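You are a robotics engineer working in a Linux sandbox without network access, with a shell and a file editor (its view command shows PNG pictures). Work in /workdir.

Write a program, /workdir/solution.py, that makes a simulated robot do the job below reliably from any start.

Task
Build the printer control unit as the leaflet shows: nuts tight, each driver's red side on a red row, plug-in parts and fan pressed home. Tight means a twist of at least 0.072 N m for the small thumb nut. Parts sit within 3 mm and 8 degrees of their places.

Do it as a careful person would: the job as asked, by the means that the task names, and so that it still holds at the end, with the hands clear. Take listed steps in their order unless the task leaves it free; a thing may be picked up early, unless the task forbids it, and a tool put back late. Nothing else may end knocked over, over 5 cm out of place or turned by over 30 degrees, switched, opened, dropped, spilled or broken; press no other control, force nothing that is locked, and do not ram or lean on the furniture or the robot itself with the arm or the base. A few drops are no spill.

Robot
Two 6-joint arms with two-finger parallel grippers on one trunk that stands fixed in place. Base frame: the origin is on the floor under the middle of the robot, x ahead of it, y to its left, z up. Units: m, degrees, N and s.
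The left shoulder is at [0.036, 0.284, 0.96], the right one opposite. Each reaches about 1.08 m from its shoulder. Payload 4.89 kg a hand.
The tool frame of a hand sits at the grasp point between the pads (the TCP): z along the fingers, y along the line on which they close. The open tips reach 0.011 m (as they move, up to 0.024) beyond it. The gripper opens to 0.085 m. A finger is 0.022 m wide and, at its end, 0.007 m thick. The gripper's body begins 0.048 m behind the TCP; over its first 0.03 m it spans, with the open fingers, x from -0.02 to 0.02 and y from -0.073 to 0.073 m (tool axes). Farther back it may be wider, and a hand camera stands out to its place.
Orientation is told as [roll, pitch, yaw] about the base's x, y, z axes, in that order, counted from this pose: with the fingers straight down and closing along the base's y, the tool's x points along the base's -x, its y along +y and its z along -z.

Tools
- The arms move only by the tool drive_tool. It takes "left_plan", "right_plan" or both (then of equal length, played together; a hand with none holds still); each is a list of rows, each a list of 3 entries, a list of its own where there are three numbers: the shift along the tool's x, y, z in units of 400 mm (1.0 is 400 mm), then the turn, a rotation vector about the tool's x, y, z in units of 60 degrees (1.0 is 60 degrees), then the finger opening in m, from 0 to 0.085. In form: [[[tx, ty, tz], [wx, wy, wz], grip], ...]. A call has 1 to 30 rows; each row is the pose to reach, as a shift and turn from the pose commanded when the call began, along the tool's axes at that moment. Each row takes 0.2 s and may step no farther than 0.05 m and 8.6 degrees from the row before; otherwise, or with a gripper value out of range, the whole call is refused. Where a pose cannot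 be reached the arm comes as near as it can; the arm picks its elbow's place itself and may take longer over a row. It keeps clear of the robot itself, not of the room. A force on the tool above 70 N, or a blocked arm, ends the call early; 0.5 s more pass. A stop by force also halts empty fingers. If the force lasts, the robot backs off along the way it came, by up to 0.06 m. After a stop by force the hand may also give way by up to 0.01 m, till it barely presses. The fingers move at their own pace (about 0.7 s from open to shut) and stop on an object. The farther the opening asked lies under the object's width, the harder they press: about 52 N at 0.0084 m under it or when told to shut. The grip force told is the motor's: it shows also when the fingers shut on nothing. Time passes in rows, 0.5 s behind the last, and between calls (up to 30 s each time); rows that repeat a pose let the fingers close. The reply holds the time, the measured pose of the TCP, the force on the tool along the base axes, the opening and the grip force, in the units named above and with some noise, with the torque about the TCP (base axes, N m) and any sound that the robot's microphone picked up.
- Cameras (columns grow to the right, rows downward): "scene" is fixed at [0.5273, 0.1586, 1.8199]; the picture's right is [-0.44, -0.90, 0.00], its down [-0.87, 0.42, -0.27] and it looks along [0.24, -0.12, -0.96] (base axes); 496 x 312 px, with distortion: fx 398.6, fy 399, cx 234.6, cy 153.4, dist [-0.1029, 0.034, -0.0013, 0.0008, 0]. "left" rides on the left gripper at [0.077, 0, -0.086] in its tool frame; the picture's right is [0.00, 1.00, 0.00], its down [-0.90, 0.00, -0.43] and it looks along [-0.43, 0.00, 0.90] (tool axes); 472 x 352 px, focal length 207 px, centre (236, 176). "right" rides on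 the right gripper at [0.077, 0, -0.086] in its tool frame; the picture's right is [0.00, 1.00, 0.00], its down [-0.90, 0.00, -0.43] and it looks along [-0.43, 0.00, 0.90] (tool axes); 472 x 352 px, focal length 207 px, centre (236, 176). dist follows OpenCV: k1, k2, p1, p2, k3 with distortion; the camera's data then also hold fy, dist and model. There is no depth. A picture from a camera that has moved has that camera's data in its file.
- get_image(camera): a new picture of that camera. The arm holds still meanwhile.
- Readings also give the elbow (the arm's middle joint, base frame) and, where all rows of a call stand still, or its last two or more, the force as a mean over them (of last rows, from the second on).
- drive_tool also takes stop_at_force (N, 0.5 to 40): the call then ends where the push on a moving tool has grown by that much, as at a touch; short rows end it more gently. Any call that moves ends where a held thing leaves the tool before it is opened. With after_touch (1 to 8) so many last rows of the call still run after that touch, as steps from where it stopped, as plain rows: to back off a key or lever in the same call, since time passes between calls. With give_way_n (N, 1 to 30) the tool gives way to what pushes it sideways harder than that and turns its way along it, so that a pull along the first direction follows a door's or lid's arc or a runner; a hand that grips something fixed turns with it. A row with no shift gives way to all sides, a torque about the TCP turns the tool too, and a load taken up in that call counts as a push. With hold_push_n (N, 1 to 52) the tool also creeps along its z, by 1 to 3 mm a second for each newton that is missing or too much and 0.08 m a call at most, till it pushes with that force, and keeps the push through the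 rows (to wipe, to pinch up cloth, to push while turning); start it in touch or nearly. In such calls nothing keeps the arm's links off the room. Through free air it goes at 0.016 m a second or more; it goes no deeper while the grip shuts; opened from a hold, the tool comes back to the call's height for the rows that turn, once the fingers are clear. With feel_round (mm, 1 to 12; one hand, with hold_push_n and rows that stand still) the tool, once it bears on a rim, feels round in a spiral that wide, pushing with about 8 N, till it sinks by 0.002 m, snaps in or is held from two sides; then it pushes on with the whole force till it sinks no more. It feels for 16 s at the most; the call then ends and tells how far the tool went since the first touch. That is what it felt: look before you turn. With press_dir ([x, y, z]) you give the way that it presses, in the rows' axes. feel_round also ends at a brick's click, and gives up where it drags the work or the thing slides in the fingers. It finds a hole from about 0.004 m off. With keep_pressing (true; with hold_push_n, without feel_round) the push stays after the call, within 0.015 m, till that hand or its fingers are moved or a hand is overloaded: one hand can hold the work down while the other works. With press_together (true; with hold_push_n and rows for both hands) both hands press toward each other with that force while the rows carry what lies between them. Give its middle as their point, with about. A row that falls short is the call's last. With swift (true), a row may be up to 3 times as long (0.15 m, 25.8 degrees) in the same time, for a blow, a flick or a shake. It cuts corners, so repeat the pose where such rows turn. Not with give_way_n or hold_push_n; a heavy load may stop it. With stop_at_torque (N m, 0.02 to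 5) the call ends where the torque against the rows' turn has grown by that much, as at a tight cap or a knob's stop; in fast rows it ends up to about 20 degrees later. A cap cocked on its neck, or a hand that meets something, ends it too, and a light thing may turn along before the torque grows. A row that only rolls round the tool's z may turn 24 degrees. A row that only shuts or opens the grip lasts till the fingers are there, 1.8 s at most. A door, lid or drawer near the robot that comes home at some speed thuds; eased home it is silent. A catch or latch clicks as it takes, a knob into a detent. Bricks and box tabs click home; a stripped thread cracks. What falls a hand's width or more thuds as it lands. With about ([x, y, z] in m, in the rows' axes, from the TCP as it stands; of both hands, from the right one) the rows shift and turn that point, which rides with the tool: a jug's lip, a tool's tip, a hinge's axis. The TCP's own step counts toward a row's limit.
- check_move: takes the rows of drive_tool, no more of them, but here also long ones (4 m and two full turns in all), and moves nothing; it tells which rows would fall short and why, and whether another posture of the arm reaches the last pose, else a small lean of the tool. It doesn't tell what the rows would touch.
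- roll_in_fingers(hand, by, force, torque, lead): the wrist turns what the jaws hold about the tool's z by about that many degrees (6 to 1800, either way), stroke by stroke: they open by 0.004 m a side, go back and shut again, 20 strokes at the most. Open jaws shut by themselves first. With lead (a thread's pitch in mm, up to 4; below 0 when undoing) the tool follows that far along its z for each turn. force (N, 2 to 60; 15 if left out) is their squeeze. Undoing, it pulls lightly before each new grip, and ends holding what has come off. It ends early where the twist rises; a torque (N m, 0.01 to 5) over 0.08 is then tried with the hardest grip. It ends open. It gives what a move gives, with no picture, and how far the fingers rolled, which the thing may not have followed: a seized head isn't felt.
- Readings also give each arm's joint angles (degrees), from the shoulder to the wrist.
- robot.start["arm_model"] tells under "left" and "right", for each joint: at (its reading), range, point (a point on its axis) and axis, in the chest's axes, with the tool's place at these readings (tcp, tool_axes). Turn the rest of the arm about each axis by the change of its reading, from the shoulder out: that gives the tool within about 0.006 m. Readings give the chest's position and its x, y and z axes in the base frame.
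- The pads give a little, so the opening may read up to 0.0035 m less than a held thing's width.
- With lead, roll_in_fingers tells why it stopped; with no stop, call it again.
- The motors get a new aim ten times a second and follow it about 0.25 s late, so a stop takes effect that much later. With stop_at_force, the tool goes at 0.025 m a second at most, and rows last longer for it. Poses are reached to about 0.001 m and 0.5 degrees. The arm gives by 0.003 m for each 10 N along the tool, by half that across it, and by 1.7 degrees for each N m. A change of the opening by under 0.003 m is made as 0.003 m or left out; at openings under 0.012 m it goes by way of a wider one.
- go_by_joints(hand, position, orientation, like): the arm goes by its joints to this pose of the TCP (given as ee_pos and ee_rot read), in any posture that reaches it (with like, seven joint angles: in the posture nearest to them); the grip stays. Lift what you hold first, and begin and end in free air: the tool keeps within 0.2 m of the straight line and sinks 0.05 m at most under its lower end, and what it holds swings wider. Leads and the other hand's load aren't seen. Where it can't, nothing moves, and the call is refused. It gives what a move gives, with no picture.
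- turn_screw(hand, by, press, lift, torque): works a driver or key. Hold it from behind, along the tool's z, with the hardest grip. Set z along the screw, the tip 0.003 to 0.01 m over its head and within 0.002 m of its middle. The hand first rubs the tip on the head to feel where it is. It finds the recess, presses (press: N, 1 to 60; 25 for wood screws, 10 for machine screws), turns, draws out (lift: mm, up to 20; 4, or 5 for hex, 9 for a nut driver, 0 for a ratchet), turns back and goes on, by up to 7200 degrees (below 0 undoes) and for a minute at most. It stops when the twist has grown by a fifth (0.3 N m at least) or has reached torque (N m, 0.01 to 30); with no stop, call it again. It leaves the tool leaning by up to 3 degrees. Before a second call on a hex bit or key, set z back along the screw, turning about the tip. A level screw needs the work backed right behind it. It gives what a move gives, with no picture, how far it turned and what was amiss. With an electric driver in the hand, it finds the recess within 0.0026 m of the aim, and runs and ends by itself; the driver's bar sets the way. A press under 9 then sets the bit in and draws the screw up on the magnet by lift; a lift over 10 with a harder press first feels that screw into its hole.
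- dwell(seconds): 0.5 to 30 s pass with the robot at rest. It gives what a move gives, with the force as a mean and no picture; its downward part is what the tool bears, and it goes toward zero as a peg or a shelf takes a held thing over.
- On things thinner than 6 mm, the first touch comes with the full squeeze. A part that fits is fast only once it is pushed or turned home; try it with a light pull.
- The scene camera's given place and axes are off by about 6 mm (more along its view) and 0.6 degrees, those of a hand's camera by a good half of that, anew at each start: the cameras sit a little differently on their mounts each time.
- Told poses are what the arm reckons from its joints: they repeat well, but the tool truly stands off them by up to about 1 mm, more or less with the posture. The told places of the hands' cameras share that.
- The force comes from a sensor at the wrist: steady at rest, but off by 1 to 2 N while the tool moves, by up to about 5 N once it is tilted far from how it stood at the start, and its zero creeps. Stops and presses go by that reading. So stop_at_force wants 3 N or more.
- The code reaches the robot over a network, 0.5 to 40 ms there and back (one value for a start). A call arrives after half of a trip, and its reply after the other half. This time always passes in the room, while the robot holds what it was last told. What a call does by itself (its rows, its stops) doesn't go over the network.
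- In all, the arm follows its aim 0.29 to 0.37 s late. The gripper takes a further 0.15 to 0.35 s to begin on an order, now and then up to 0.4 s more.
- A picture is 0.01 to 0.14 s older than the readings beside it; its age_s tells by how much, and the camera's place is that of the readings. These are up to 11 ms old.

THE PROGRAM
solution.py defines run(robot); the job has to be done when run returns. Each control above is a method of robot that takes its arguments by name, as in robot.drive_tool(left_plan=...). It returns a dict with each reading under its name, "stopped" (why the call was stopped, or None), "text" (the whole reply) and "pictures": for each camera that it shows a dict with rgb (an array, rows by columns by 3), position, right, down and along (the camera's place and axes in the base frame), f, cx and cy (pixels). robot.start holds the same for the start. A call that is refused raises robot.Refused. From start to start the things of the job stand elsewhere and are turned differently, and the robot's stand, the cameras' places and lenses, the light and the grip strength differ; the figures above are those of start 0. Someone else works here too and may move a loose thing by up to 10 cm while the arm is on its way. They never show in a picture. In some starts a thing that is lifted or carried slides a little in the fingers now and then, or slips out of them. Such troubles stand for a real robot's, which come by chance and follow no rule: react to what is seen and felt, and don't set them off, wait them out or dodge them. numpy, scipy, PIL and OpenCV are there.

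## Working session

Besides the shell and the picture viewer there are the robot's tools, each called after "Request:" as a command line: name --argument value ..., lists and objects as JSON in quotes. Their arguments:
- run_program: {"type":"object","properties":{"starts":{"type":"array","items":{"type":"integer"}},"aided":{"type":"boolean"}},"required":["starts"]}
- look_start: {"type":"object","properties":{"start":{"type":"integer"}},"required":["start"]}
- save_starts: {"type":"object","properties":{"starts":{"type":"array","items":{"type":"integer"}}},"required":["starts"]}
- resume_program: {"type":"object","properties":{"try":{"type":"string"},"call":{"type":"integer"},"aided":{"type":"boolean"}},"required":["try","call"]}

Start 0 reads:
time_s: 0.0
left_ee_pos: [0.5963, 0.1899, 1.0005]
left_ee_rot: [0.0, 0.1, 0.0]
left_ft_force: [0.0, 0.0, 0.0]
left_wrist_torque: [0.0, 0.0, 0.0]
left_grip_width: 0.0853
left_grasp_force: 0.0
left_joint angles: [9.9, 13.4, 0.0, 96.1, 109.4, 90.0, 9.9]
left_elbow: [0.156, 0.3962, 1.3731]
right_ee_pos: [0.6353, -0.3263, 0.9919]
right_ee_rot: [0.0, 0.0, 0.0]
right_ft_force: [0.0, 0.0, 0.0]
right_wrist_torque: [0.0, 0.0, 0.0]
right_grip_width: 0.0853
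right_grasp_force: 0.2
right_joint angles: [-4.0, 13.8, 0.0, 97.0, 110.8, 90.0, -4.0]
right_elbow: [0.1609, -0.4199, 1.373]
chest position: [-0.0001, 0.0001, 0.9601]
chest axes: [[1.0, -0.0004, 0.0], [0.0004, 1.0, 0.0], [0.0, 0.0, 1.0]]
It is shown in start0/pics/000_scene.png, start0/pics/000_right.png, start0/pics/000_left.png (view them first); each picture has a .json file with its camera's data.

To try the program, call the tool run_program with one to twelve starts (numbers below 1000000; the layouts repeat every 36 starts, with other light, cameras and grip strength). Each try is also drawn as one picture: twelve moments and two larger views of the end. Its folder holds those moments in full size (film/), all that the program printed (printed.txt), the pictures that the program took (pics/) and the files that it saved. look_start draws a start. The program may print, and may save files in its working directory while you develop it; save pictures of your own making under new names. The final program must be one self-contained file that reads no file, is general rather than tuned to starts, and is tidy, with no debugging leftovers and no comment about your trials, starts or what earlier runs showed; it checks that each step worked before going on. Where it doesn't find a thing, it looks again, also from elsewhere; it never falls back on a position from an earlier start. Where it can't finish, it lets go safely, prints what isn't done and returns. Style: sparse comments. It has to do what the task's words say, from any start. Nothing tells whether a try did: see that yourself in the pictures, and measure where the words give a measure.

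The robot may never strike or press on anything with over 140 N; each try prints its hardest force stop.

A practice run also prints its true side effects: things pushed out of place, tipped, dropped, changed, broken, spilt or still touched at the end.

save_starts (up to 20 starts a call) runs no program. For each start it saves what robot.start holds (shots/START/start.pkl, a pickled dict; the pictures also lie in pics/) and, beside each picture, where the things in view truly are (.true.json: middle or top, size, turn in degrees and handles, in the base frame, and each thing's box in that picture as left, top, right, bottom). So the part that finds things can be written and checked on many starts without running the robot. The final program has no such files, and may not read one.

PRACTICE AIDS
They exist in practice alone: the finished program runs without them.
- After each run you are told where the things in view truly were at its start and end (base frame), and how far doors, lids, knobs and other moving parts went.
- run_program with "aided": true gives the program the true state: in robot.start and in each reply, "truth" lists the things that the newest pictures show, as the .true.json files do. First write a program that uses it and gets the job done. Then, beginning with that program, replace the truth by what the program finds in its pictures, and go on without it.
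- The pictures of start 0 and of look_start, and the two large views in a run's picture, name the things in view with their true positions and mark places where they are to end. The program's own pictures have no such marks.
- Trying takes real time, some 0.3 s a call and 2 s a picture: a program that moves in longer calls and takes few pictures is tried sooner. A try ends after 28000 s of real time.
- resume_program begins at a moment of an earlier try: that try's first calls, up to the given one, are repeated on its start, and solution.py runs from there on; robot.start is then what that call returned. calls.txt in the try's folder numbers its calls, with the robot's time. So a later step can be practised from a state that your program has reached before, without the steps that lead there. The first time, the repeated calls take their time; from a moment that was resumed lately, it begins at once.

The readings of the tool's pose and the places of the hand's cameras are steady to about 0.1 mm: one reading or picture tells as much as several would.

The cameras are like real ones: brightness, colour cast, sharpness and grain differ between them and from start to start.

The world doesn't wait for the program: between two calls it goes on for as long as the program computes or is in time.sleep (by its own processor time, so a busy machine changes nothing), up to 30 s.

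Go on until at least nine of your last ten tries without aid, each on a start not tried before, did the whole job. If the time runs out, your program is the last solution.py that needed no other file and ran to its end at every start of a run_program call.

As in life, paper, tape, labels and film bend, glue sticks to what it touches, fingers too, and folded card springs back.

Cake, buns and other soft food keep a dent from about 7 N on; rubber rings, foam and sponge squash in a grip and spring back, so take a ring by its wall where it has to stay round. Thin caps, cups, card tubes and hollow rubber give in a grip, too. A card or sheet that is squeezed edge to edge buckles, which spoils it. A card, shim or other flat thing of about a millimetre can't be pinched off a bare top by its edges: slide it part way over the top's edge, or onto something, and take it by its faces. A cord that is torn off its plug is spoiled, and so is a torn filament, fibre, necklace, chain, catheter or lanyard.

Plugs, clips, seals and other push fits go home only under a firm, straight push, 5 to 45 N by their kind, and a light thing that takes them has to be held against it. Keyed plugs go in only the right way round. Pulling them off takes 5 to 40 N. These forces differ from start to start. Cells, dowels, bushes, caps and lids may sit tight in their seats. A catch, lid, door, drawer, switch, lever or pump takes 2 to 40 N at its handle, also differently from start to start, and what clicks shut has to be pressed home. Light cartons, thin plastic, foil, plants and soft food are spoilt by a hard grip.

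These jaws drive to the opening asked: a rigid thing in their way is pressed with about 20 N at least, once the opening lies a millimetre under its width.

```bash
cd /workdir; ls -laR . | head -50; cat start0/pics/*.json; nproc; free -g; python3 -c "import cv2, numpy, scipy; print(cv2.__version__, numpy.__version__, scipy.__version__)"
```

```text
.:
total 16
drwxr-xr-x  4 agent agent 4096 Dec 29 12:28 .
drwxr-xr-x 22 root  root  4096 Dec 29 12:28 ..
drwxr-xr-x  2 agent agent 4096 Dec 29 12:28 pics
drwxr-xr-x  3 agent agent 4096 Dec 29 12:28 start0

./pics:
total 8
drwxr-xr-x 2 agent agent 4096 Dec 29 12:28 .
drwxr-xr-x 4 agent agent 4096 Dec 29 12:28 ..

./start0:
total 12
drwxr-xr-x 3 agent agent 4096 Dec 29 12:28 .
drwxr-xr-x 4 agent agent 4096 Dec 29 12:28 ..
drwxr-xr-x 2 agent agent 4096 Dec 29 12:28 pics

./start0/pics:
total 732
drwxr-xr-x 2 agent agent   4096 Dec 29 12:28 .
drwxr-xr-x 3 agent agent   4096 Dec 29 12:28 ..
-rw-r--r-- 1 agent agent    196 Jan  1  1970 000_left.json
-rw-r--r-- 1 agent agent 229921 Jan  1  1970 000_left.png
-rw-r--r-- 1 agent agent    194 Jan  1  1970 000_right.json
-rw-r--r-- 1 agent agent 240454 Jan  1  1970 000_right.png
-rw-r--r-- 1 agent agent    274 Jan  1  1970 000_scene.json
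-rw-r--r-- 1 agent agent 250441 Jan  1  1970 000_scene.png
{"position": [0.5193, 0.1898, 1.0881], "right": [0.0008, 1.0, -0.0007], "down": [0.9035, -0.0004, 0.4284], "along": [0.4284, -0.001, -0.9035], "f": 207.3, "cx": 236.0, "cy": 176.0, "age_s": 0.047}{"position": [0.5571, -0.3265, 1.0779], "right": [0.0004, 1.0, -0.0003], "down": [0.9028, -0.0002, 0.43], "along": [0.43, -0.0005, -0.9028], "f": 207.3, "cx": 236.0, "cy": 176.0, "age_s": 0.047}{"position": [0.5273, 0.1586, 1.8199], "right": [-0.4363, -0.8998, 0.0], "down": [-0.8662, 0.42, -0.2705], "along": [0.2434, -0.118, -0.9627], "f": 398.6, "cx": 234.6, "cy": 153.4, "fy": 399.0, "dist": [-0.1029, 0.034, -0.0013, 0.0008, 0], "model": "radial", "age_s": 0.023}2
               total        used        free      shared  buff/cache   available
Mem:               3           0           3           0           0           3
Swap:              0           0           0
4.12.0 2.3.5 1.16.1
```

View /workdir/start0/pics/000_scene.png

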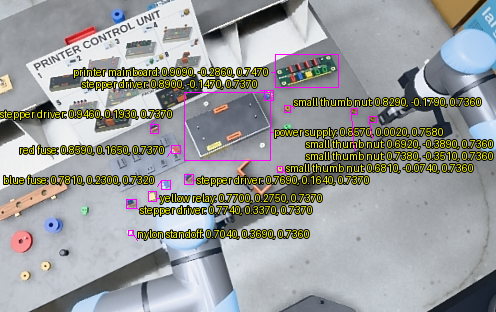

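View /workdir/start0/pics/000_right.png

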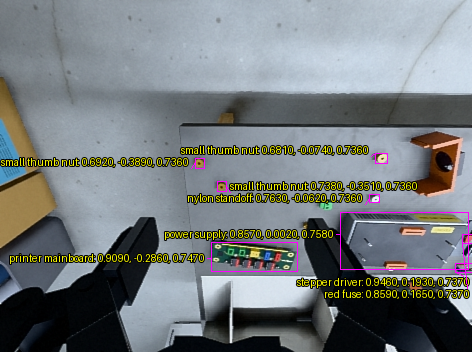

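View /workdir/start0/pics/000_left.png

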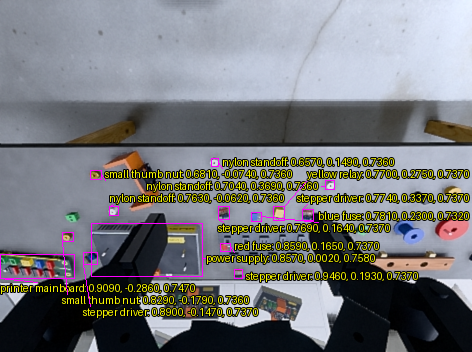

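Request:
save_starts --starts '[0,1,2,3,4,5,6,7,8,9,10,11,12,13,14,15,16,17,18,19]'

```text
shots/0: start.pkl, pics/000_scene.true.json, pics/000_right.true.json, pics/000_left.true.json
shots/1: start.pkl, pics/000_scene.true.json, pics/000_right.true.json, pics/000_left.true.json
shots/2: start.pkl, pics/000_scene.true.json, pics/000_right.true.json, pics/000_left.true.json
shots/3: start.pkl, pics/000_scene.true.json, pics/000_right.true.json, pics/000_left.true.json
shots/4: start.pkl, pics/000_scene.true.json, pics/000_right.true.json, pics/000_left.true.json
shots/5: start.pkl, pics/000_scene.true.json, pics/000_right.true.json, pics/000_left.true.json
shots/6: start.pkl, pics/000_scene.true.json, pics/000_right.true.json, pics/000_left.true.json
shots/7: start.pkl, pics/000_scene.true.json, pics/000_right.true.json, pics/000_left.true.json
shots/8: start.pkl, pics/000_scene.true.json, pics/000_right.true.json, pics/000_left.true.json
shots/9: start.pkl, pics/000_scene.true.json, pics/000_right.true.json, pics/000_left.true.json
shots/10: start.pkl, pics/000_scene.true.json, pics/000_right.true.json, pics/000_left.true.json
shots/11: start.pkl, pics/000_scene.true.json, pics/000_right.true.json, pics/000_left.true.json
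shots/12: start.pkl, pics/000_scene.true.json, pics/000_right.true.json, pics/000_left.true.json
shots/13: start.pkl, pics/000_scene.true.json, pics/000_right.true.json, pics/000_left.true.json
shots/14: start.pkl, pics/000_scene.true.json, pics/000_right.true.json, pics/000_left.true.json
shots/15: start.pkl, pics/000_scene.true.json, pics/000_right.true.json, pics/000_left.true.json
shots/16: start.pkl, pics/000_scene.true.json, pics/000_right.true.json, pics/000_left.true.json
shots/17: start.pkl, pics/000_scene.true.json, pics/000_right.true.json, pics/000_left.true.json
shots/18: start.pkl, pics/000_scene.true.json, pics/000_right.true.json, pics/000_left.true.json
shots/19: start.pkl, pics/000_scene.true.json, pics/000_right.true.json, pics/000_left.true.json
```

```bash
cd /workdir; ls -R shots/0; cat shots/0/pics/000_scene.true.json; echo; python3 -c "
import pickle
s=pickle.load(open('shots/0/start.pkl','rb'))
for k,v in s.items():
    if k=='pictures':
        for c,p in v.items(): print(c,{a:(b.shape if a=='rgb' else b) for a,b in p.items()})
    else: print(k,v)
"
```

```text
shots/0:
pics
start.pkl

shots/0/pics:
000_left.json
000_left.png
000_left.true.json
000_right.json
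000_right.png
000_right.true.json
000_scene.json
000_scene.png
000_scene.true.json
{"time_s": 0.0, "things": [{"name": "power supply", "centre": [0.857, 0.002, 0.758], "size": [0.215, 0.115, 0.056], "yaw": -92.0, "tilt": 0, "foot_top_z": [0.73, 0.786], "box": [184, 92, 270, 160]}, {"name": "printer mainboard", "centre": [0.909, -0.286, 0.747], "size": [0.18, 0.056, 0.01], "yaw": -98.0, "tilt": 0, "foot_top_z": [0.742, 0.752], "box": [275, 54, 338, 87]}, {"name": "nylon standoff", "centre": [0.657, 0.149, 0.736], "size": [0.013, 0.013, 0.012], "yaw": 104.0, "tilt": 0, "foot_top_z": [0.73, 0.742]}, {"name": "nylon standoff", "centre": [0.763, -0.062, 0.736], "size": [0.013, 0.013, 0.012], "yaw": 57.0, "tilt": 0, "foot_top_z": [0.73, 0.742]}, {"name": "nylon standoff", "centre": [0.704, 0.369, 0.736], "size": [0.013, 0.013, 0.012], "yaw": -164.0, "tilt": 0, "foot_top_z": [0.73, 0.742], "box": [128, 230, 133, 235]}, {"name": "small thumb nut", "centre": [0.829, -0.179, 0.736], "size": [0.016, 0.016, 0.012], "yaw": -139.0, "tilt": 0, "foot_top_z": [0.73, 0.742], "box": [284, 105, 290, 112]}, {"name": "small thumb nut", "centre": [0.692, -0.389, 0.736], "size": [0.016, 0.016, 0.012], "yaw": -155.0, "tilt": 0, "foot_top_z": [0.73, 0.742], "box": [369, 116, 376, 122]}, {"name": "small thumb nut", "centre": [0.681, -0.074, 0.736], "size": [0.016, 0.016, 0.012], "yaw": 68.0, "tilt": 0, "foot_top_z": [0.73, 0.742], "box": [277, 166, 282, 172]}, {"name": "small thumb nut", "centre": [0.738, -0.351, 0.736], "size": [0.016, 0.016, 0.012], "yaw": 165.0, "tilt": 0, "foot_top_z": [0.73, 0.742], "box": [351, 108, 357, 114]}, {"name": "stepper driver", "centre": [0.769, 0.164, 0.737], "size": [0.015, 0.02, 0.022], "yaw": 17.0, "tilt": 104, "foot_top_z": [0.727, 0.747], "box": [184, 174, 193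, 184]}, {"name": "stepper driver", "centre": [0.946, 0.193, 0.737], "size": [0.015, 0.02, 0.022], "yaw": 2.0, "tilt": 104, "foot_top_z": [0.727, 0.747], "box": [150, 124, 158, 133]}, {"name": "stepper driver", "centre": [0.89, -0.147, 0.737], "size": [0.015, 0.02, 0.022], "yaw": 105.0, "tilt": 104, "foot_top_z": [0.727, 0.747], "box": [264, 90, 273, 100]}, {"name": "stepper driver", "centre": [0.774, 0.337, 0.737], "size": [0.015, 0.02, 0.022], "yaw": -6.0, "tilt": 104, "foot_top_z": [0.727, 0.747], "box": [126, 199, 136, 208]}, {"name": "red fuse", "centre": [0.859, 0.165, 0.737], "size": [0.005, 0.019, 0.019], "yaw": 103.0, "tilt": 87, "foot_top_z": [0.734, 0.741], "box": [171, 145, 180, 153]}, {"name": "blue fuse", "centre": [0.781, 0.23, 0.732], "size": [0.005, 0.019, 0.019], "yaw": 89.0, "tilt": 87, "foot_top_z": [0.729, 0.736], "box": [161, 180, 170, 189]}, {"name": "yellow relay", "centre": [0.77, 0.275, 0.737], "size": [0.016, 0.015, 0.027], "yaw": -99.0, "tilt": 90, "foot_top_z": [0.73, 0.745], "box": [148, 191, 156, 201]}]}
stopped None
text time_s: 0.0
left_ee_pos: [0.5963, 0.1899, 1.0005]
left_ee_rot: [0.0, 0.1, 0.0]
left_ft_force: [0.0, 0.0, 0.0]
left_wrist_torque: [0.0, 0.0, 0.0]
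left_grip_width: 0.0853
left_grasp_force: 0.0
left_joint angles: [9.9, 13.4, 0.0, 96.1, 109.4, 90.0, 9.9]
left_elbow: [0.156, 0.3962, 1.3731]
right_ee_pos: [0.6353, -0.3263, 0.9919]
right_ee_rot: [0.0, 0.0, 0.0]
right_ft_force: [0.0, 0.0, 0.0]
right_wrist_torque: [0.0, 0.0, 0.0]
right_grip_width: 0.0853
right_grasp_force: 0.2
right_joint angles: [-4.0, 13.8, 0.0, 97.0, 110.8, 90.0, -4.0]
right_elbow: [0.1609, -0.4199, 1.373]
chest position: [-0.0001, 0.0001, 0.9601]
chest axes: [[1.0, -0.0004, 0.0], [0.0004, 1.0, 0.0], [0.0, 0.0, 1.0]]
time_s 0.0
left_ee_pos [0.5963, 0.1899, 1.0005]
left_ee_rot [0.0, 0.1, 0.0]
left_ft_force [0.0, 0.0, 0.0]
left_wrist_torque [0.0, 0.0, 0.0]
left_grip_width 0.0853
left_grasp_force 0.0
left_joint angles [9.9, 13.4, 0.0, 96.1, 109.4, 90.0, 9.9]
left_elbow [0.156, 0.3962, 1.3731]
right_ee_pos [0.6353, -0.3263, 0.9919]
right_ee_rot [0.0, 0.0, 0.0]
right_ft_force [0.0, 0.0, 0.0]
right_wrist_torque [0.0, 0.0, 0.0]
right_grip_width 0.0853
right_grasp_force 0.2
right_joint angles [-4.0, 13.8, 0.0, 97.0, 110.8, 90.0, -4.0]
right_elbow [0.1609, -0.4199, 1.373]
chest position [-0.0001, 0.0001, 0.9601]
chest axes [[1.0, -0.0004, 0.0], [0.0004, 1.0, 0.0], [0.0, 0.0, 1.0]]
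scene {'position': array([0.5273, 0.1586, 1.8199]), 'right': array([-0.4363, -0.8998,  0.    ]), 'down': array([-0.8662,  0.42  , -0.2705]), 'along': array([ 0.2434, -0.118 , -0.9627]), 'f': 398.6, 'cx': 234.6, 'cy': 153.4, 'fy': 399.0, 'dist': array([-0.1029,  0.034 , -0.0013,  0.0008,  0.    ]), 'model': 'radial', 'age_s': 0.023, 'rgb': (312, 496, 3)}
right {'position': array([ 0.5571, -0.3265,  1.0779]), 'right': array([ 4.e-04,  1.e+00, -3.e-04]), 'down': array([ 9.028e-01, -2.000e-04,  4.300e-01]), 'along': array([ 4.300e-01, -5.000e-04, -9.028e-01]), 'f': 207.3, 'cx': 236.0, 'cy': 176.0, 'age_s': 0.047, 'rgb': (352, 472, 3)}
left {'position': array([0.5193, 0.1898, 1.0881]), 'right': array([ 8.e-04,  1.e+00, -7.e-04]), 'down': array([ 9.035e-01, -4.000e-04,  4.284e-01]), 'along': array([ 0.4284, -0.001 , -0.9035]), 'f': 207.3, 'cx': 236.0, 'cy': 176.0, 'age_s': 0.047, 'rgb': (352, 472, 3)}
arm_model {'left': {'at': [9.91, 13.39, 0.0, 96.06, 109.36, 89.98, 9.89], 'range': [[-170.0, 170.0], [-95.0, 112.0], [0.0, 0.0], [2.0, 164.0], [-66.0, 273.0], [-170.0, 170.0], [-175.0, 175.0]], 'point': [[0.06, 0.42, 0.0], [0.0363, 0.2841, 0.0], [0.0363, 0.2841, 0.0], [0.1558, 0.3962, 0.4134], [0.5199, 0.3326, 0.2829], [0.498, 0.2075, 0.2829], [0.5964, 0.1902, 0.1828]], 'axis': [[0.0, 0.0, -1.0], [0.1721, 0.9851, 0.0], [0.0, 0.0, 0.0], [0.1721, 0.9851, 0.0], [-0.1721, -0.9851, 0.0], [0.9851, -0.1721, -0.0015], [0.0015, 0.0001, 1.0]], 'slides': [False, False, False, False, False, False, False], 'tcp': [0.5962, 0.1902, 0.0407], 'tool_axes': [[-1.0, 0.0004, 0.0015], [0.0004, 1.0, -0.0001], [-0.0015, -0.0001, -1.0]]}, 'right': {'at': [-4.02, 13.77, 0.0, 96.99, 110.76, 90.0, -4.0], 'range': [[-170.0, 170.0], [-95.0, 112.0], [0.0, 0.0], [2.0, 164.0], [-66.0, 273.0], [-170.0, 170.0], [-175.0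, 175.0]], 'point': [[0.06, -0.42, 0.0], [0.0697, -0.2823, 0.0], [0.0697, -0.2823, 0.0], [0.1614, -0.4201, 0.4128], [0.527, -0.4458, 0.2738], [0.5359, -0.3191, 0.2738], [0.6357, -0.3261, 0.1738]], 'axis': [[0.0, 0.0, 1.0], [0.07, 0.9975, 0.0], [0.0, 0.0, 0.0], [0.07, 0.9975, 0.0], [-0.07, -0.9975, 0.0], [-0.9975, 0.07, 0.0], [0.0, 0.0, -1.0]], 'slides': [False, False, False, False, False, False, False], 'tcp': [0.6357, -0.3261, 0.0318], 'tool_axes': [[-1.0, 0.0004, 0.0], [0.0004, 1.0, 0.0], [0.0, 0.0, -1.0]]}}
```

Request:
save_starts --starts '[20,21,22,23,24,25,26,27,28,29,30,31,32,33,34,35]'

```text
shots/20: start.pkl, pics/000_scene.true.json, pics/000_right.true.json, pics/000_left.true.json
shots/21: start.pkl, pics/000_scene.true.json, pics/000_right.true.json, pics/000_left.true.json
shots/22: start.pkl, pics/000_scene.true.json, pics/000_right.true.json, pics/000_left.true.json
shots/23: start.pkl, pics/000_scene.true.json, pics/000_right.true.json, pics/000_left.true.json
shots/24: start.pkl, pics/000_scene.true.json, pics/000_right.true.json, pics/000_left.true.json
shots/25: start.pkl, pics/000_scene.true.json, pics/000_right.true.json, pics/000_left.true.json
shots/26: start.pkl, pics/000_scene.true.json, pics/000_right.true.json, pics/000_left.true.json
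shots/27: start.pkl, pics/000_scene.true.json, pics/000_right.true.json, pics/000_left.true.json
shots/28: start.pkl, pics/000_scene.true.json, pics/000_right.true.json, pics/000_left.true.json
shots/29: start.pkl, pics/000_scene.true.json, pics/000_right.true.json, pics/000_left.true.json
shots/30: start.pkl, pics/000_scene.true.json, pics/000_right.true.json, pics/000_left.true.json
shots/31: start.pkl, pics/000_scene.true.json, pics/000_right.true.json, pics/000_left.true.json
shots/32: start.pkl, pics/000_scene.true.json, pics/000_right.true.json, pics/000_left.true.json
shots/33: start.pkl, pics/000_scene.true.json, pics/000_right.true.json, pics/000_left.true.json
shots/34: start.pkl, pics/000_scene.true.json, pics/000_right.true.json, pics/000_left.true.json
shots/35: start.pkl, pics/000_scene.true.json, pics/000_right.true.json, pics/000_left.true.json
```

```bash
cd /workdir; mkdir -p v tools; python3 -c "
import cv2
im=cv2.imread('shots/0/pics/000_scene.png')
cv2.imwrite('v/a.png',cv2.resize(im,None,fx=3,fy=3,interpolation=cv2.INTER_CUBIC))
import numpy as np
ims=[cv2.imread(f'shots/{i}/pics/000_scene.png') for i in range(1,13)]
cv2.imwrite('v/b.png',np.vstack([np.hstack(ims[i*3:i*3+3]) for i in range(4)]))
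"
```

```text
(no output)
```

View /workdir/v/a.png

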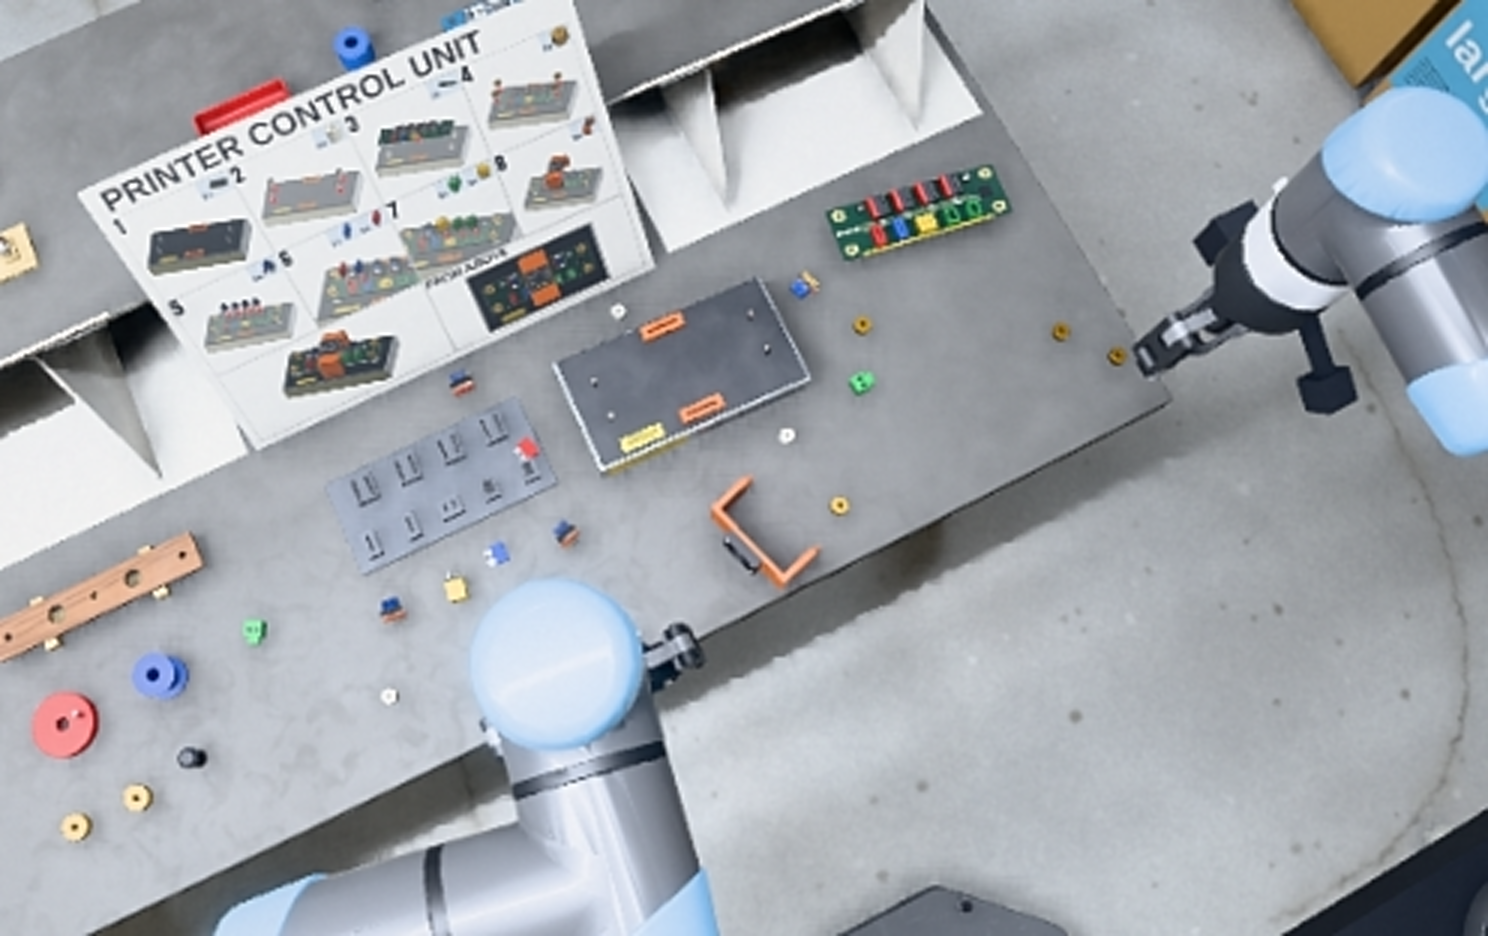

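View /workdir/v/b.png

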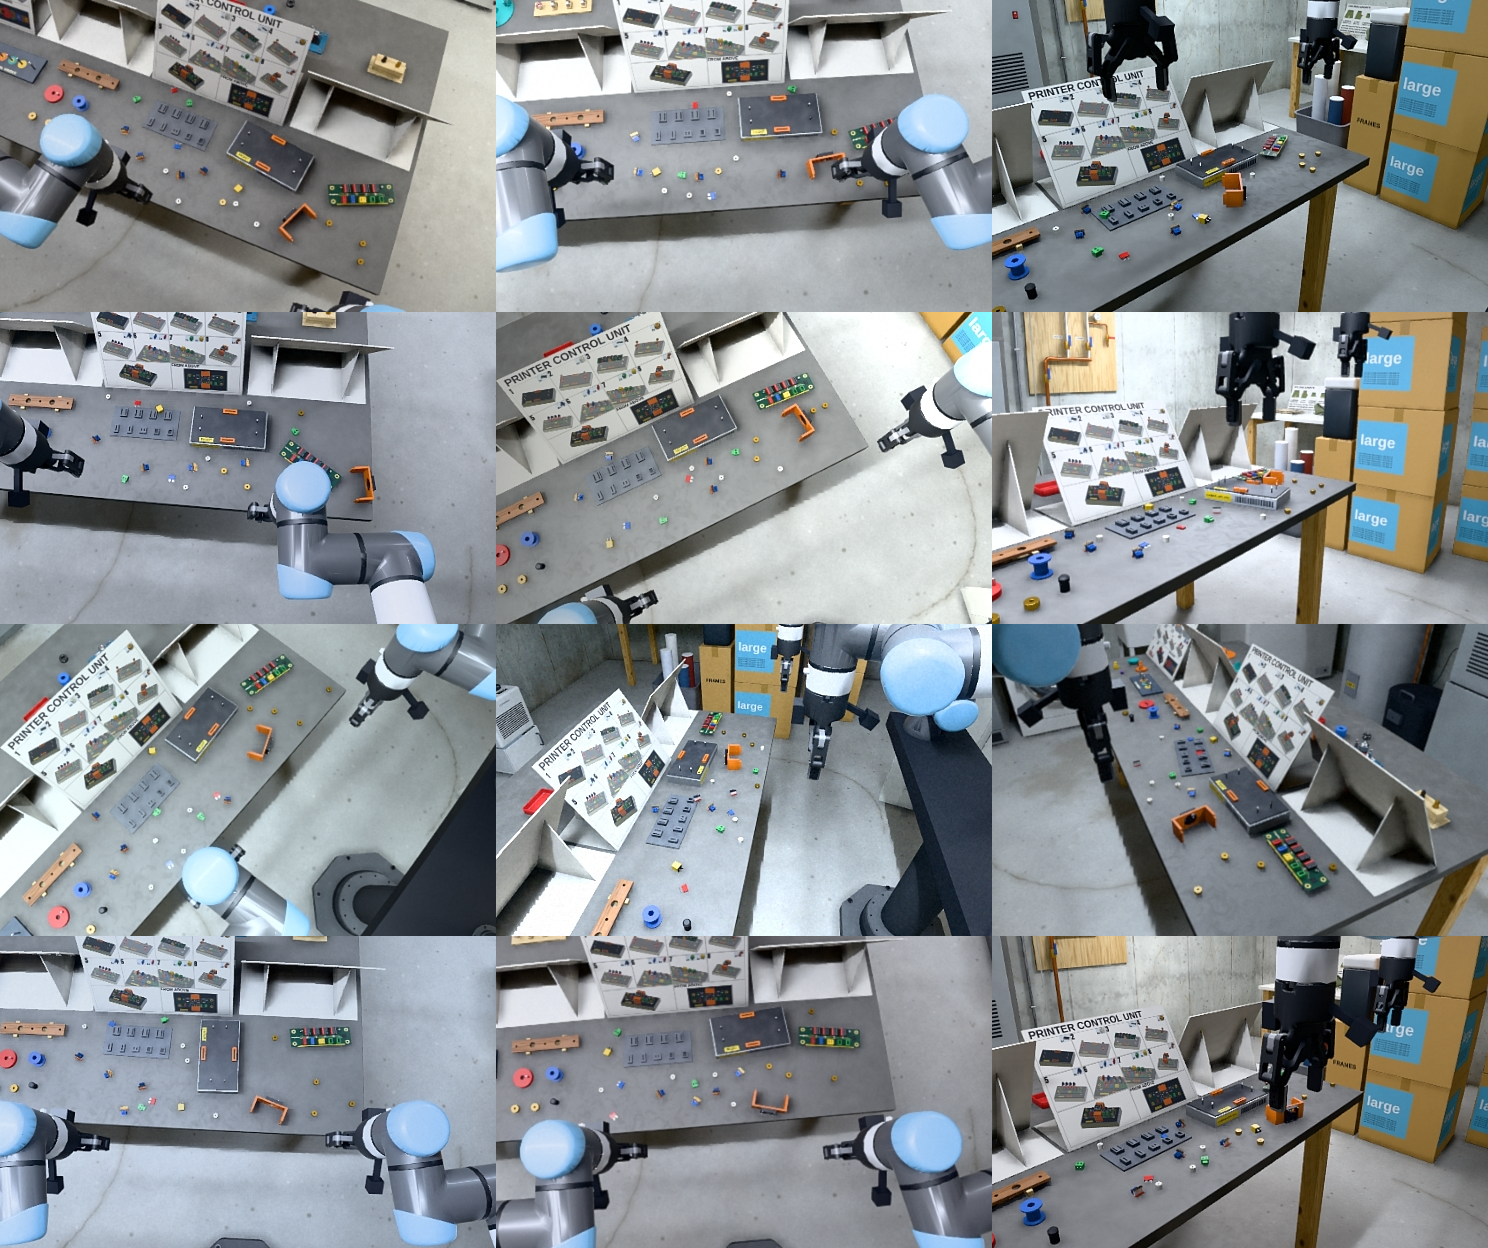

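```bash
cd /workdir; python3 -c "
import cv2
import numpy as np
ims=[cv2.imread(f'shots/{i}/pics/000_scene.png') for i in range(13,25)]
cv2.imwrite('v/a.png',np.vstack([np.hstack(ims[i*3:i*3+3]) for i in range(4)]))
ims=[cv2.imread(f'shots/{i}/pics/000_scene.png') for i in list(range(25,36))+[0]]
cv2.imwrite('v/b.png',np.vstack([np.hstack(ims[i*3:i*3+3]) for i in range(4)]))
import json,collections
names=collections.defaultdict(list)
for i in range(36):
    seen={}
    for c in ['scene','left','right']:
        for t in json.load(open(f'shots/{i}/pics/000_{c}.true.json'))['things']:
            seen[(t['name'],tuple(t['centre']))]=t
    for t in seen.values(): names[t['name']].append((i,t))
for n,l in names.items():
    c=np.array([t['centre'] for i,t in l])
    print(n,len(l),l[0][1]['size'],c.min(0),c.max(0),collections.Counter(t['tilt'] for i,t in l), set(k for i,t in l for k in t))
for n in ['power supply','printer mainboard']:
    for i,t in names[n]: print(n,i,t['centre'],t['yaw'],t['tilt'],t['foot_top_z'])
"
```

```text
power supply 36 [0.215, 0.115, 0.056] [ 0.743 -0.231  0.758] [0.995 0.107 0.758] Counter({0: 36}) {'box', 'foot_top_z', 'yaw', 'centre', 'tilt', 'size', 'name'}
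printer mainboard 36 [0.18, 0.056, 0.01] [ 0.772 -0.462  0.747] [ 0.987 -0.18   0.747] Counter({0: 36}) {'box', 'foot_top_z', 'yaw', 'centre', 'tilt', 'size', 'name'}
nylon standoff 139 [0.013, 0.013, 0.012] [ 0.65  -0.351  0.736] [0.991 0.52  0.736] Counter({0: 139}) {'box', 'foot_top_z', 'yaw', 'centre', 'tilt', 'size', 'name'}
small thumb nut 142 [0.016, 0.016, 0.012] [ 0.646 -0.55   0.736] [0.993 0.174 0.736] Counter({0: 142}) {'box', 'foot_top_z', 'yaw', 'centre', 'tilt', 'size', 'name'}
stepper driver 144 [0.015, 0.02, 0.022] [ 0.639 -0.234  0.737] [1.035 0.525 0.742] Counter({104: 141, 105: 2, 98: 1}) {'box', 'foot_top_z', 'yaw', 'centre', 'tilt', 'size', 'name'}
red fuse 35 [0.005, 0.019, 0.019] [ 0.705 -0.073  0.732] [0.963 0.458 0.747] Counter({87: 34, 0: 1}) {'box', 'foot_top_z', 'yaw', 'centre', 'tilt', 'size', 'name'}
blue fuse 36 [0.005, 0.019, 0.019] [ 0.65  -0.101  0.732] [0.956 0.436 0.737] Counter({87: 32, 84: 1, 101: 1, 98: 1, 77: 1}) {'box', 'foot_top_z', 'yaw', 'centre', 'tilt', 'size', 'name'}
yellow relay 8 [0.016, 0.015, 0.027] [0.692 0.112 0.737] [0.919 0.392 0.742] Counter({90: 8}) {'box', 'foot_top_z', 'yaw', 'centre', 'tilt', 'size', 'name'}
power supply 0 [0.857, 0.002, 0.758] -92.0 0 [0.73, 0.786]
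power supply 1 [0.87, -0.027, 0.758] -98.0 0 [0.73, 0.786]
power supply 2 [0.867, 0.002, 0.758] -90.0 0 [0.73, 0.786]
power supply 3 [0.883, -0.022, 0.758] -88.0 0 [0.73, 0.786]
power supply 4 [0.86, -0.1, 0.758] -90.0 0 [0.73, 0.786]
power supply 5 [0.995, 0.059, 0.758] -90.0 0 [0.73, 0.786]
power supply 6 [0.848, -0.089, 0.758] -167.0 0 [0.73, 0.786]
power supply 7 [0.888, 0.026, 0.758] -85.0 0 [0.73, 0.786]
power supply 8 [0.883, -0.11, 0.758] -92.0 0 [0.73, 0.786]
power supply 9 [0.889, 0.02, 0.758] -87.0 0 [0.73, 0.786]
power supply 10 [0.843, 0.107, 0.758] -179.0 0 [0.73, 0.786]
power supply 11 [0.937, -0.02, 0.758] -84.0 0 [0.73, 0.786]
power supply 12 [0.911, 0.069, 0.758] -92.0 0 [0.73, 0.786]
power supply 13 [0.91, 0.05, 0.758] -90.0 0 [0.73, 0.786]
power supply 14 [0.86, 0.0, 0.758] -90.0 0 [0.73, 0.786]
power supply 15 [0.872, -0.123, 0.758] -86.0 0 [0.73, 0.786]
power supply 16 [0.887, -0.231, 0.758] -92.0 0 [0.73, 0.786]
power supply 17 [0.85, -0.065, 0.758] -91.0 0 [0.73, 0.786]
power supply 18 [0.743, -0.055, 0.758] -106.0 0 [0.73, 0.786]
power supply 19 [0.839, 0.1, 0.758] 169.0 0 [0.73, 0.786]
power supply 20 [0.925, -0.16, 0.758] -94.0 0 [0.73, 0.786]
power supply 21 [0.86, 0.05, 0.758] -90.0 0 [0.73, 0.786]
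power supply 22 [0.782, 0.046, 0.758] 176.0 0 [0.73, 0.786]
power supply 23 [0.79, -0.226, 0.758] 94.0 0 [0.73, 0.786]
power supply 24 [0.849, 0.014, 0.758] -87.0 0 [0.73, 0.786]
power supply 25 [0.883, -0.054, 0.758] -96.0 0 [0.73, 0.786]
power supply 26 [0.85, -0.08, 0.758] -88.0 0 [0.73, 0.786]
power supply 27 [0.859, 0.031, 0.758] -89.0 0 [0.73, 0.786]
power supply 28 [0.882, -0.081, 0.758] -91.0 0 [0.73, 0.786]
power supply 29 [0.875, -0.103, 0.758] -96.0 0 [0.73, 0.786]
power supply 30 [0.86, -0.05, 0.758] -90.0 0 [0.73, 0.786]
power supply 31 [0.853, 0.009, 0.758] -88.0 0 [0.73, 0.786]
power supply 32 [0.918, -0.031, 0.758] -97.0 0 [0.73, 0.786]
power supply 33 [0.86, 0.0, 0.758] -90.0 0 [0.73, 0.786]
power supply 34 [0.86, -0.1, 0.758] -90.0 0 [0.73, 0.786]
power supply 35 [0.929, -0.077, 0.758] -97.0 0 [0.73, 0.786]
printer mainboard 0 [0.909, -0.286, 0.747] -98.0 0 [0.742, 0.752]
printer mainboard 1 [0.863, -0.295, 0.747] -67.0 0 [0.742, 0.752]
printer mainboard 2 [0.807, -0.275, 0.747] -77.0 0 [0.742, 0.752]
printer mainboard 3 [0.878, -0.257, 0.747] -62.0 0 [0.742, 0.752]
printer mainboard 4 [0.772, -0.339, 0.747] -123.0 0 [0.742, 0.752]
printer mainboard 5 [0.987, -0.226, 0.747] -93.0 0 [0.742, 0.752]
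printer mainboard 6 [0.968, -0.31, 0.747] -101.0 0 [0.742, 0.752]
printer mainboard 7 [0.851, -0.236, 0.747] -101.0 0 [0.742, 0.752]
printer mainboard 8 [0.895, -0.398, 0.747] -90.0 0 [0.742, 0.752]
printer mainboard 9 [0.89, -0.2, 0.747] -90.0 0 [0.742, 0.752]
printer mainboard 10 [0.92, -0.19, 0.747] -84.0 0 [0.742, 0.752]
printer mainboard 11 [0.906, -0.252, 0.747] -97.0 0 [0.742, 0.752]
printer mainboard 12 [0.935, -0.19, 0.747] -63.0 0 [0.742, 0.752]
printer mainboard 13 [0.951, -0.208, 0.747] -87.0 0 [0.742, 0.752]
printer mainboard 14 [0.895, -0.295, 0.747] -102.0 0 [0.742, 0.752]
printer mainboard 15 [0.93, -0.37, 0.747] -89.0 0 [0.742, 0.752]
printer mainboard 16 [0.887, -0.462, 0.747] -92.0 0 [0.742, 0.752]
printer mainboard 17 [0.903, -0.302, 0.747] -110.0 0 [0.742, 0.752]
printer mainboard 18 [0.893, -0.343, 0.747] -97.0 0 [0.742, 0.752]
printer mainboard 19 [0.923, -0.232, 0.747] -91.0 0 [0.742, 0.752]
printer mainboard 20 [0.847, -0.44, 0.747] -105.0 0 [0.742, 0.752]
printer mainboard 21 [0.909, -0.235, 0.747] -75.0 0 [0.742, 0.752]
printer mainboard 22 [0.91, -0.18, 0.747] -83.0 0 [0.742, 0.752]
printer mainboard 23 [0.924, -0.403, 0.747] -98.0 0 [0.742, 0.752]
printer mainboard 24 [0.881, -0.226, 0.747] -89.0 0 [0.742, 0.752]
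printer mainboard 25 [0.892, -0.319, 0.747] -92.0 0 [0.742, 0.752]
printer mainboard 26 [0.887, -0.326, 0.747] -114.0 0 [0.742, 0.752]
printer mainboard 27 [0.914, -0.191, 0.747] -101.0 0 [0.742, 0.752]
printer mainboard 28 [0.905, -0.318, 0.747] -87.0 0 [0.742, 0.752]
printer mainboard 29 [0.869, -0.34, 0.747] -96.0 0 [0.742, 0.752]
printer mainboard 30 [0.877, -0.286, 0.747] -85.0 0 [0.742, 0.752]
printer mainboard 31 [0.933, -0.216, 0.747] -91.0 0 [0.742, 0.752]
printer mainboard 32 [0.959, -0.264, 0.747] -103.0 0 [0.742, 0.752]
printer mainboard 33 [0.869, -0.257, 0.747] -93.0 0 [0.742, 0.752]
printer mainboard 34 [0.905, -0.385, 0.747] -88.0 0 [0.742, 0.752]
printer mainboard 35 [0.896, -0.321, 0.747] -83.0 0 [0.742, 0.752]
```

View /workdir/v/a.png

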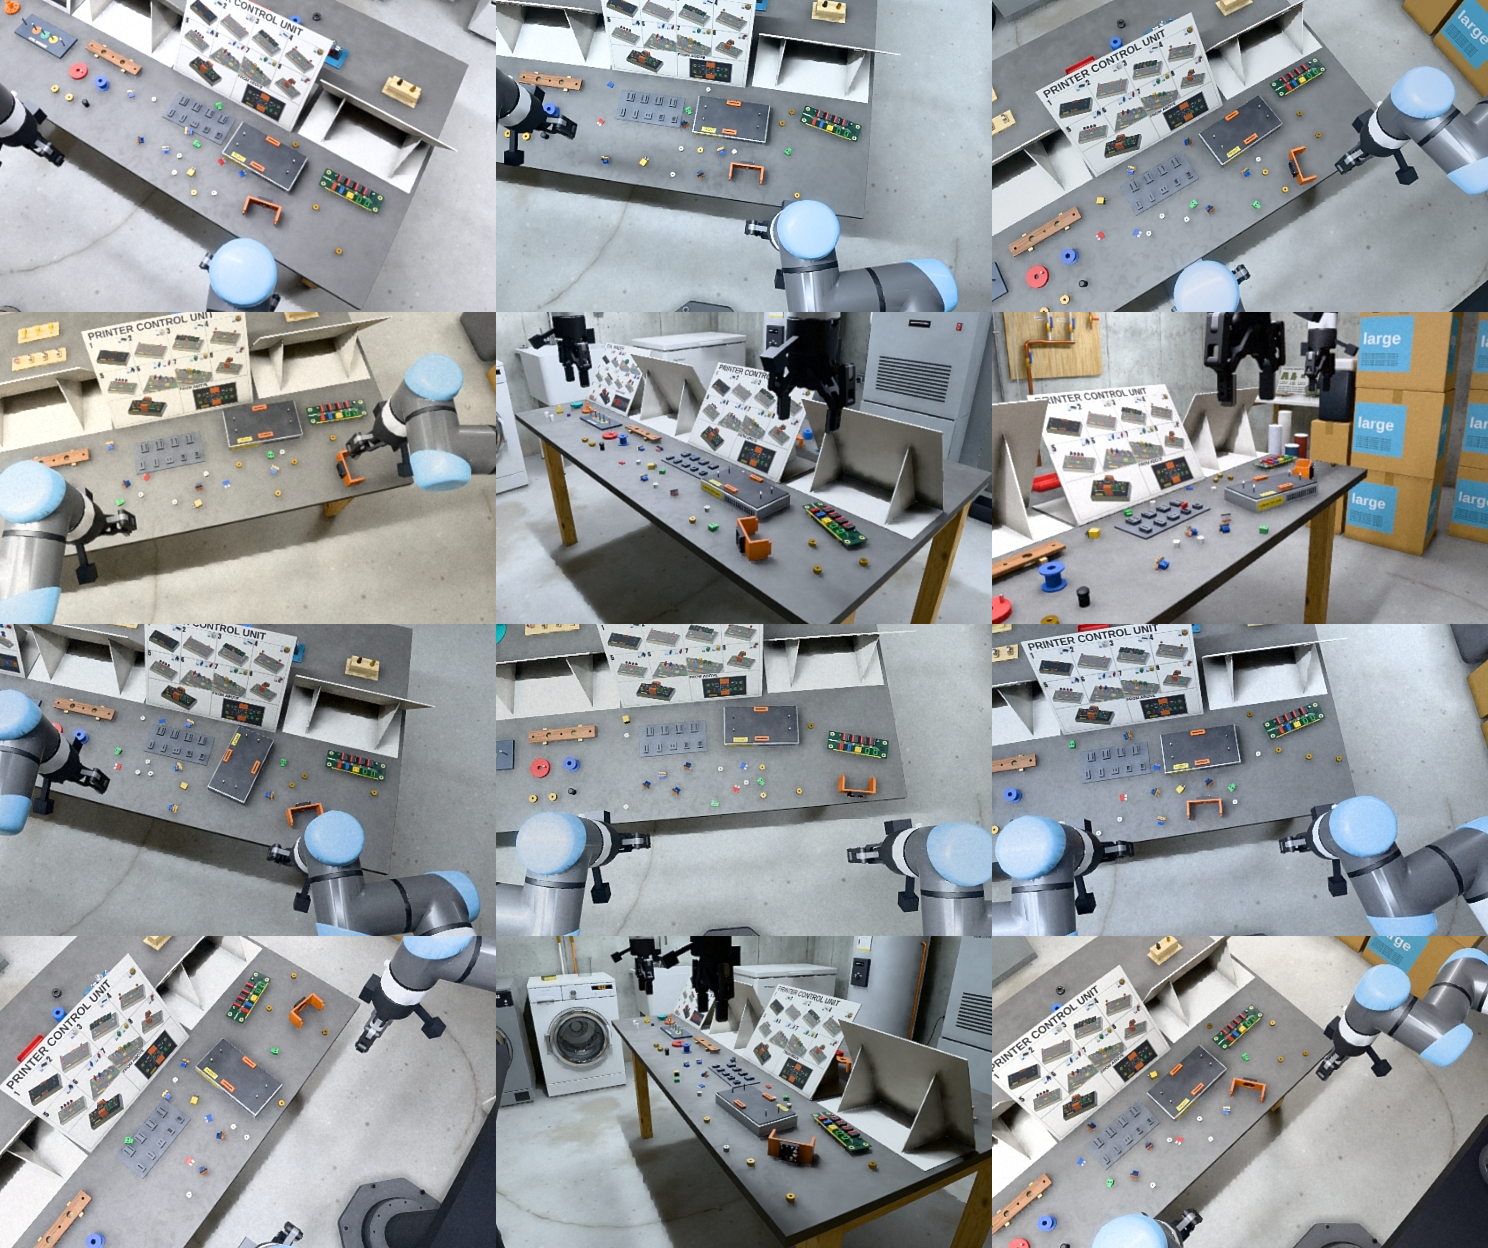

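View /workdir/v/b.png

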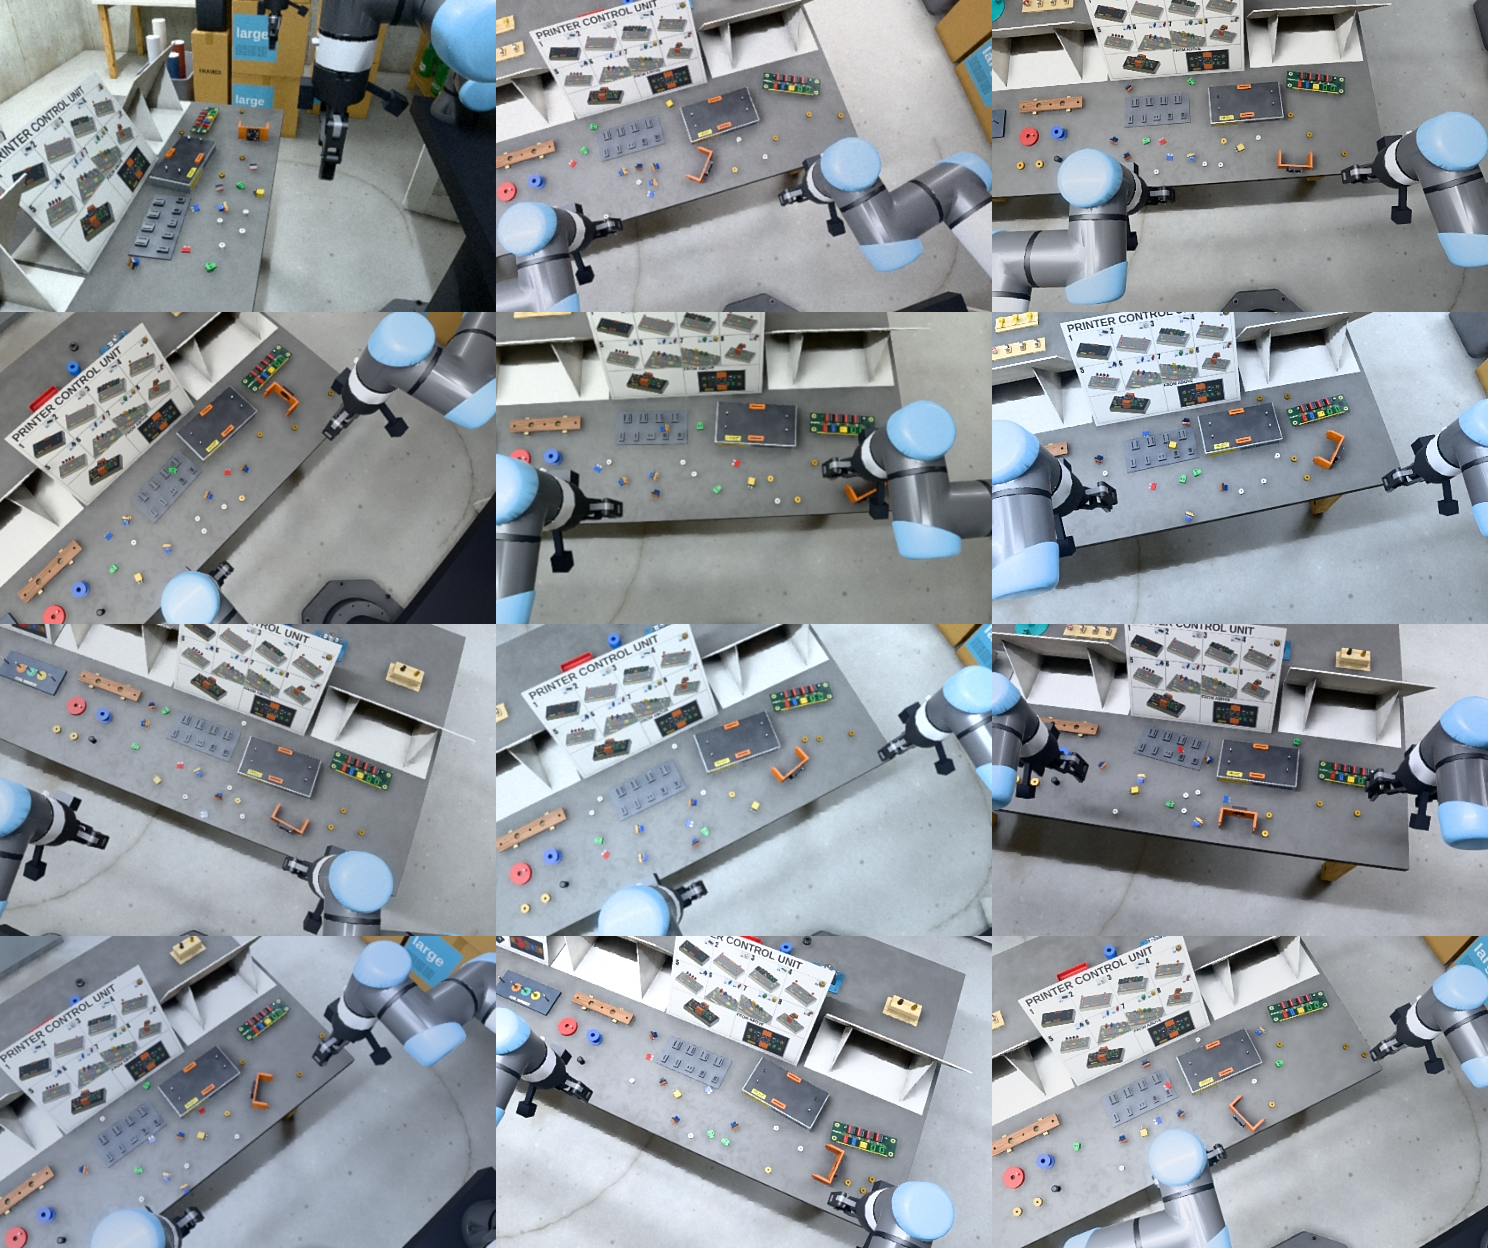

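Request:
look_start --start 14

```text
time_s: 0.0
left_ee_pos: [0.6735, 0.3549, 1.0822]
left_ee_rot: [0.0, 0.0, 0.0]
left_ft_force: [0.0, 0.0, 0.0]
left_wrist_torque: [0.0, 0.0, 0.0]
left_grip_width: 0.0852
left_grasp_force: 0.1
left_joint angles: [-6.5, 15.4, 0.0, 81.2, 96.6, 90.0, -6.5]
left_elbow: [0.1731, 0.426, 1.37]
right_ee_pos: [0.5408, -0.1474, 1.055]
right_ee_rot: [0.0, -0.1, -0.1]
right_ft_force: [0.0, 0.0, 0.0]
right_wrist_torque: [0.0, 0.0, 0.0]
right_grip_width: 0.0852
right_grasp_force: 0.0
right_joint angles: [15.5, 7.2, 0.0, 95.3, 102.6, 90.0, 15.6]
right_elbow: [0.1091, -0.399, 1.3819]
chest position: [0.0001, -0.0002, 0.96]
chest axes: [[1.0, -0.0004, 0.0], [0.0004, 1.0, 0.0], [0.0, 0.0, 1.0]]
pictures: runs/003_start14/pics/000_scene.png, runs/003_start14/pics/000_right.png, runs/003_start14/pics/000_left.png
```

```bash
cd /workdir; ls -R runs | head -30; python3 -c "
import cv2
im=cv2.imread('runs/003_start14/pics/000_scene.png')
cv2.imwrite('v/a.png',cv2.resize(im,None,fx=3,fy=3,interpolation=cv2.INTER_CUBIC))
"; python3 -c "import torch" ; python3 -c "import mujoco"; python3 -c "import numba"; python3 -c "import matplotlib"; python3 -c "import sklearn"; which gcc g++ cc; pip list 2>/dev/null
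```

```text
runs:
003_start14

runs/003_start14:
pics

runs/003_start14/pics:
000_left.json
000_left.png
000_right.json
000_right.png
000_scene.json
000_scene.pngTraceback (most recent call last):
  File "<string>", line 1, in <module>
    import torch
ModuleNotFoundError: No module named 'torch'
Traceback (most recent call last):
  File "<string>", line 1, in <module>
    import numba
ModuleNotFoundError: No module named 'numba'
Traceback (most recent call last):
  File "<string>", line 1, in <module>
    import matplotlib
ModuleNotFoundError: No module named 'matplotlib'
Traceback (most recent call last):
  File "<string>", line 1, in <module>
    import sklearn
ModuleNotFoundError: No module named 'sklearn'
which: no gcc in (/usr/local/sbin:/usr/local/bin:/usr/sbin:/usr/bin:/sbin:/bin)
which: no g++ in (/usr/local/sbin:/usr/local/bin:/usr/sbin:/usr/bin:/sbin:/bin)
which: no cc in (/usr/local/sbin:/usr/local/bin:/usr/sbin:/usr/bin:/sbin:/bin)
```

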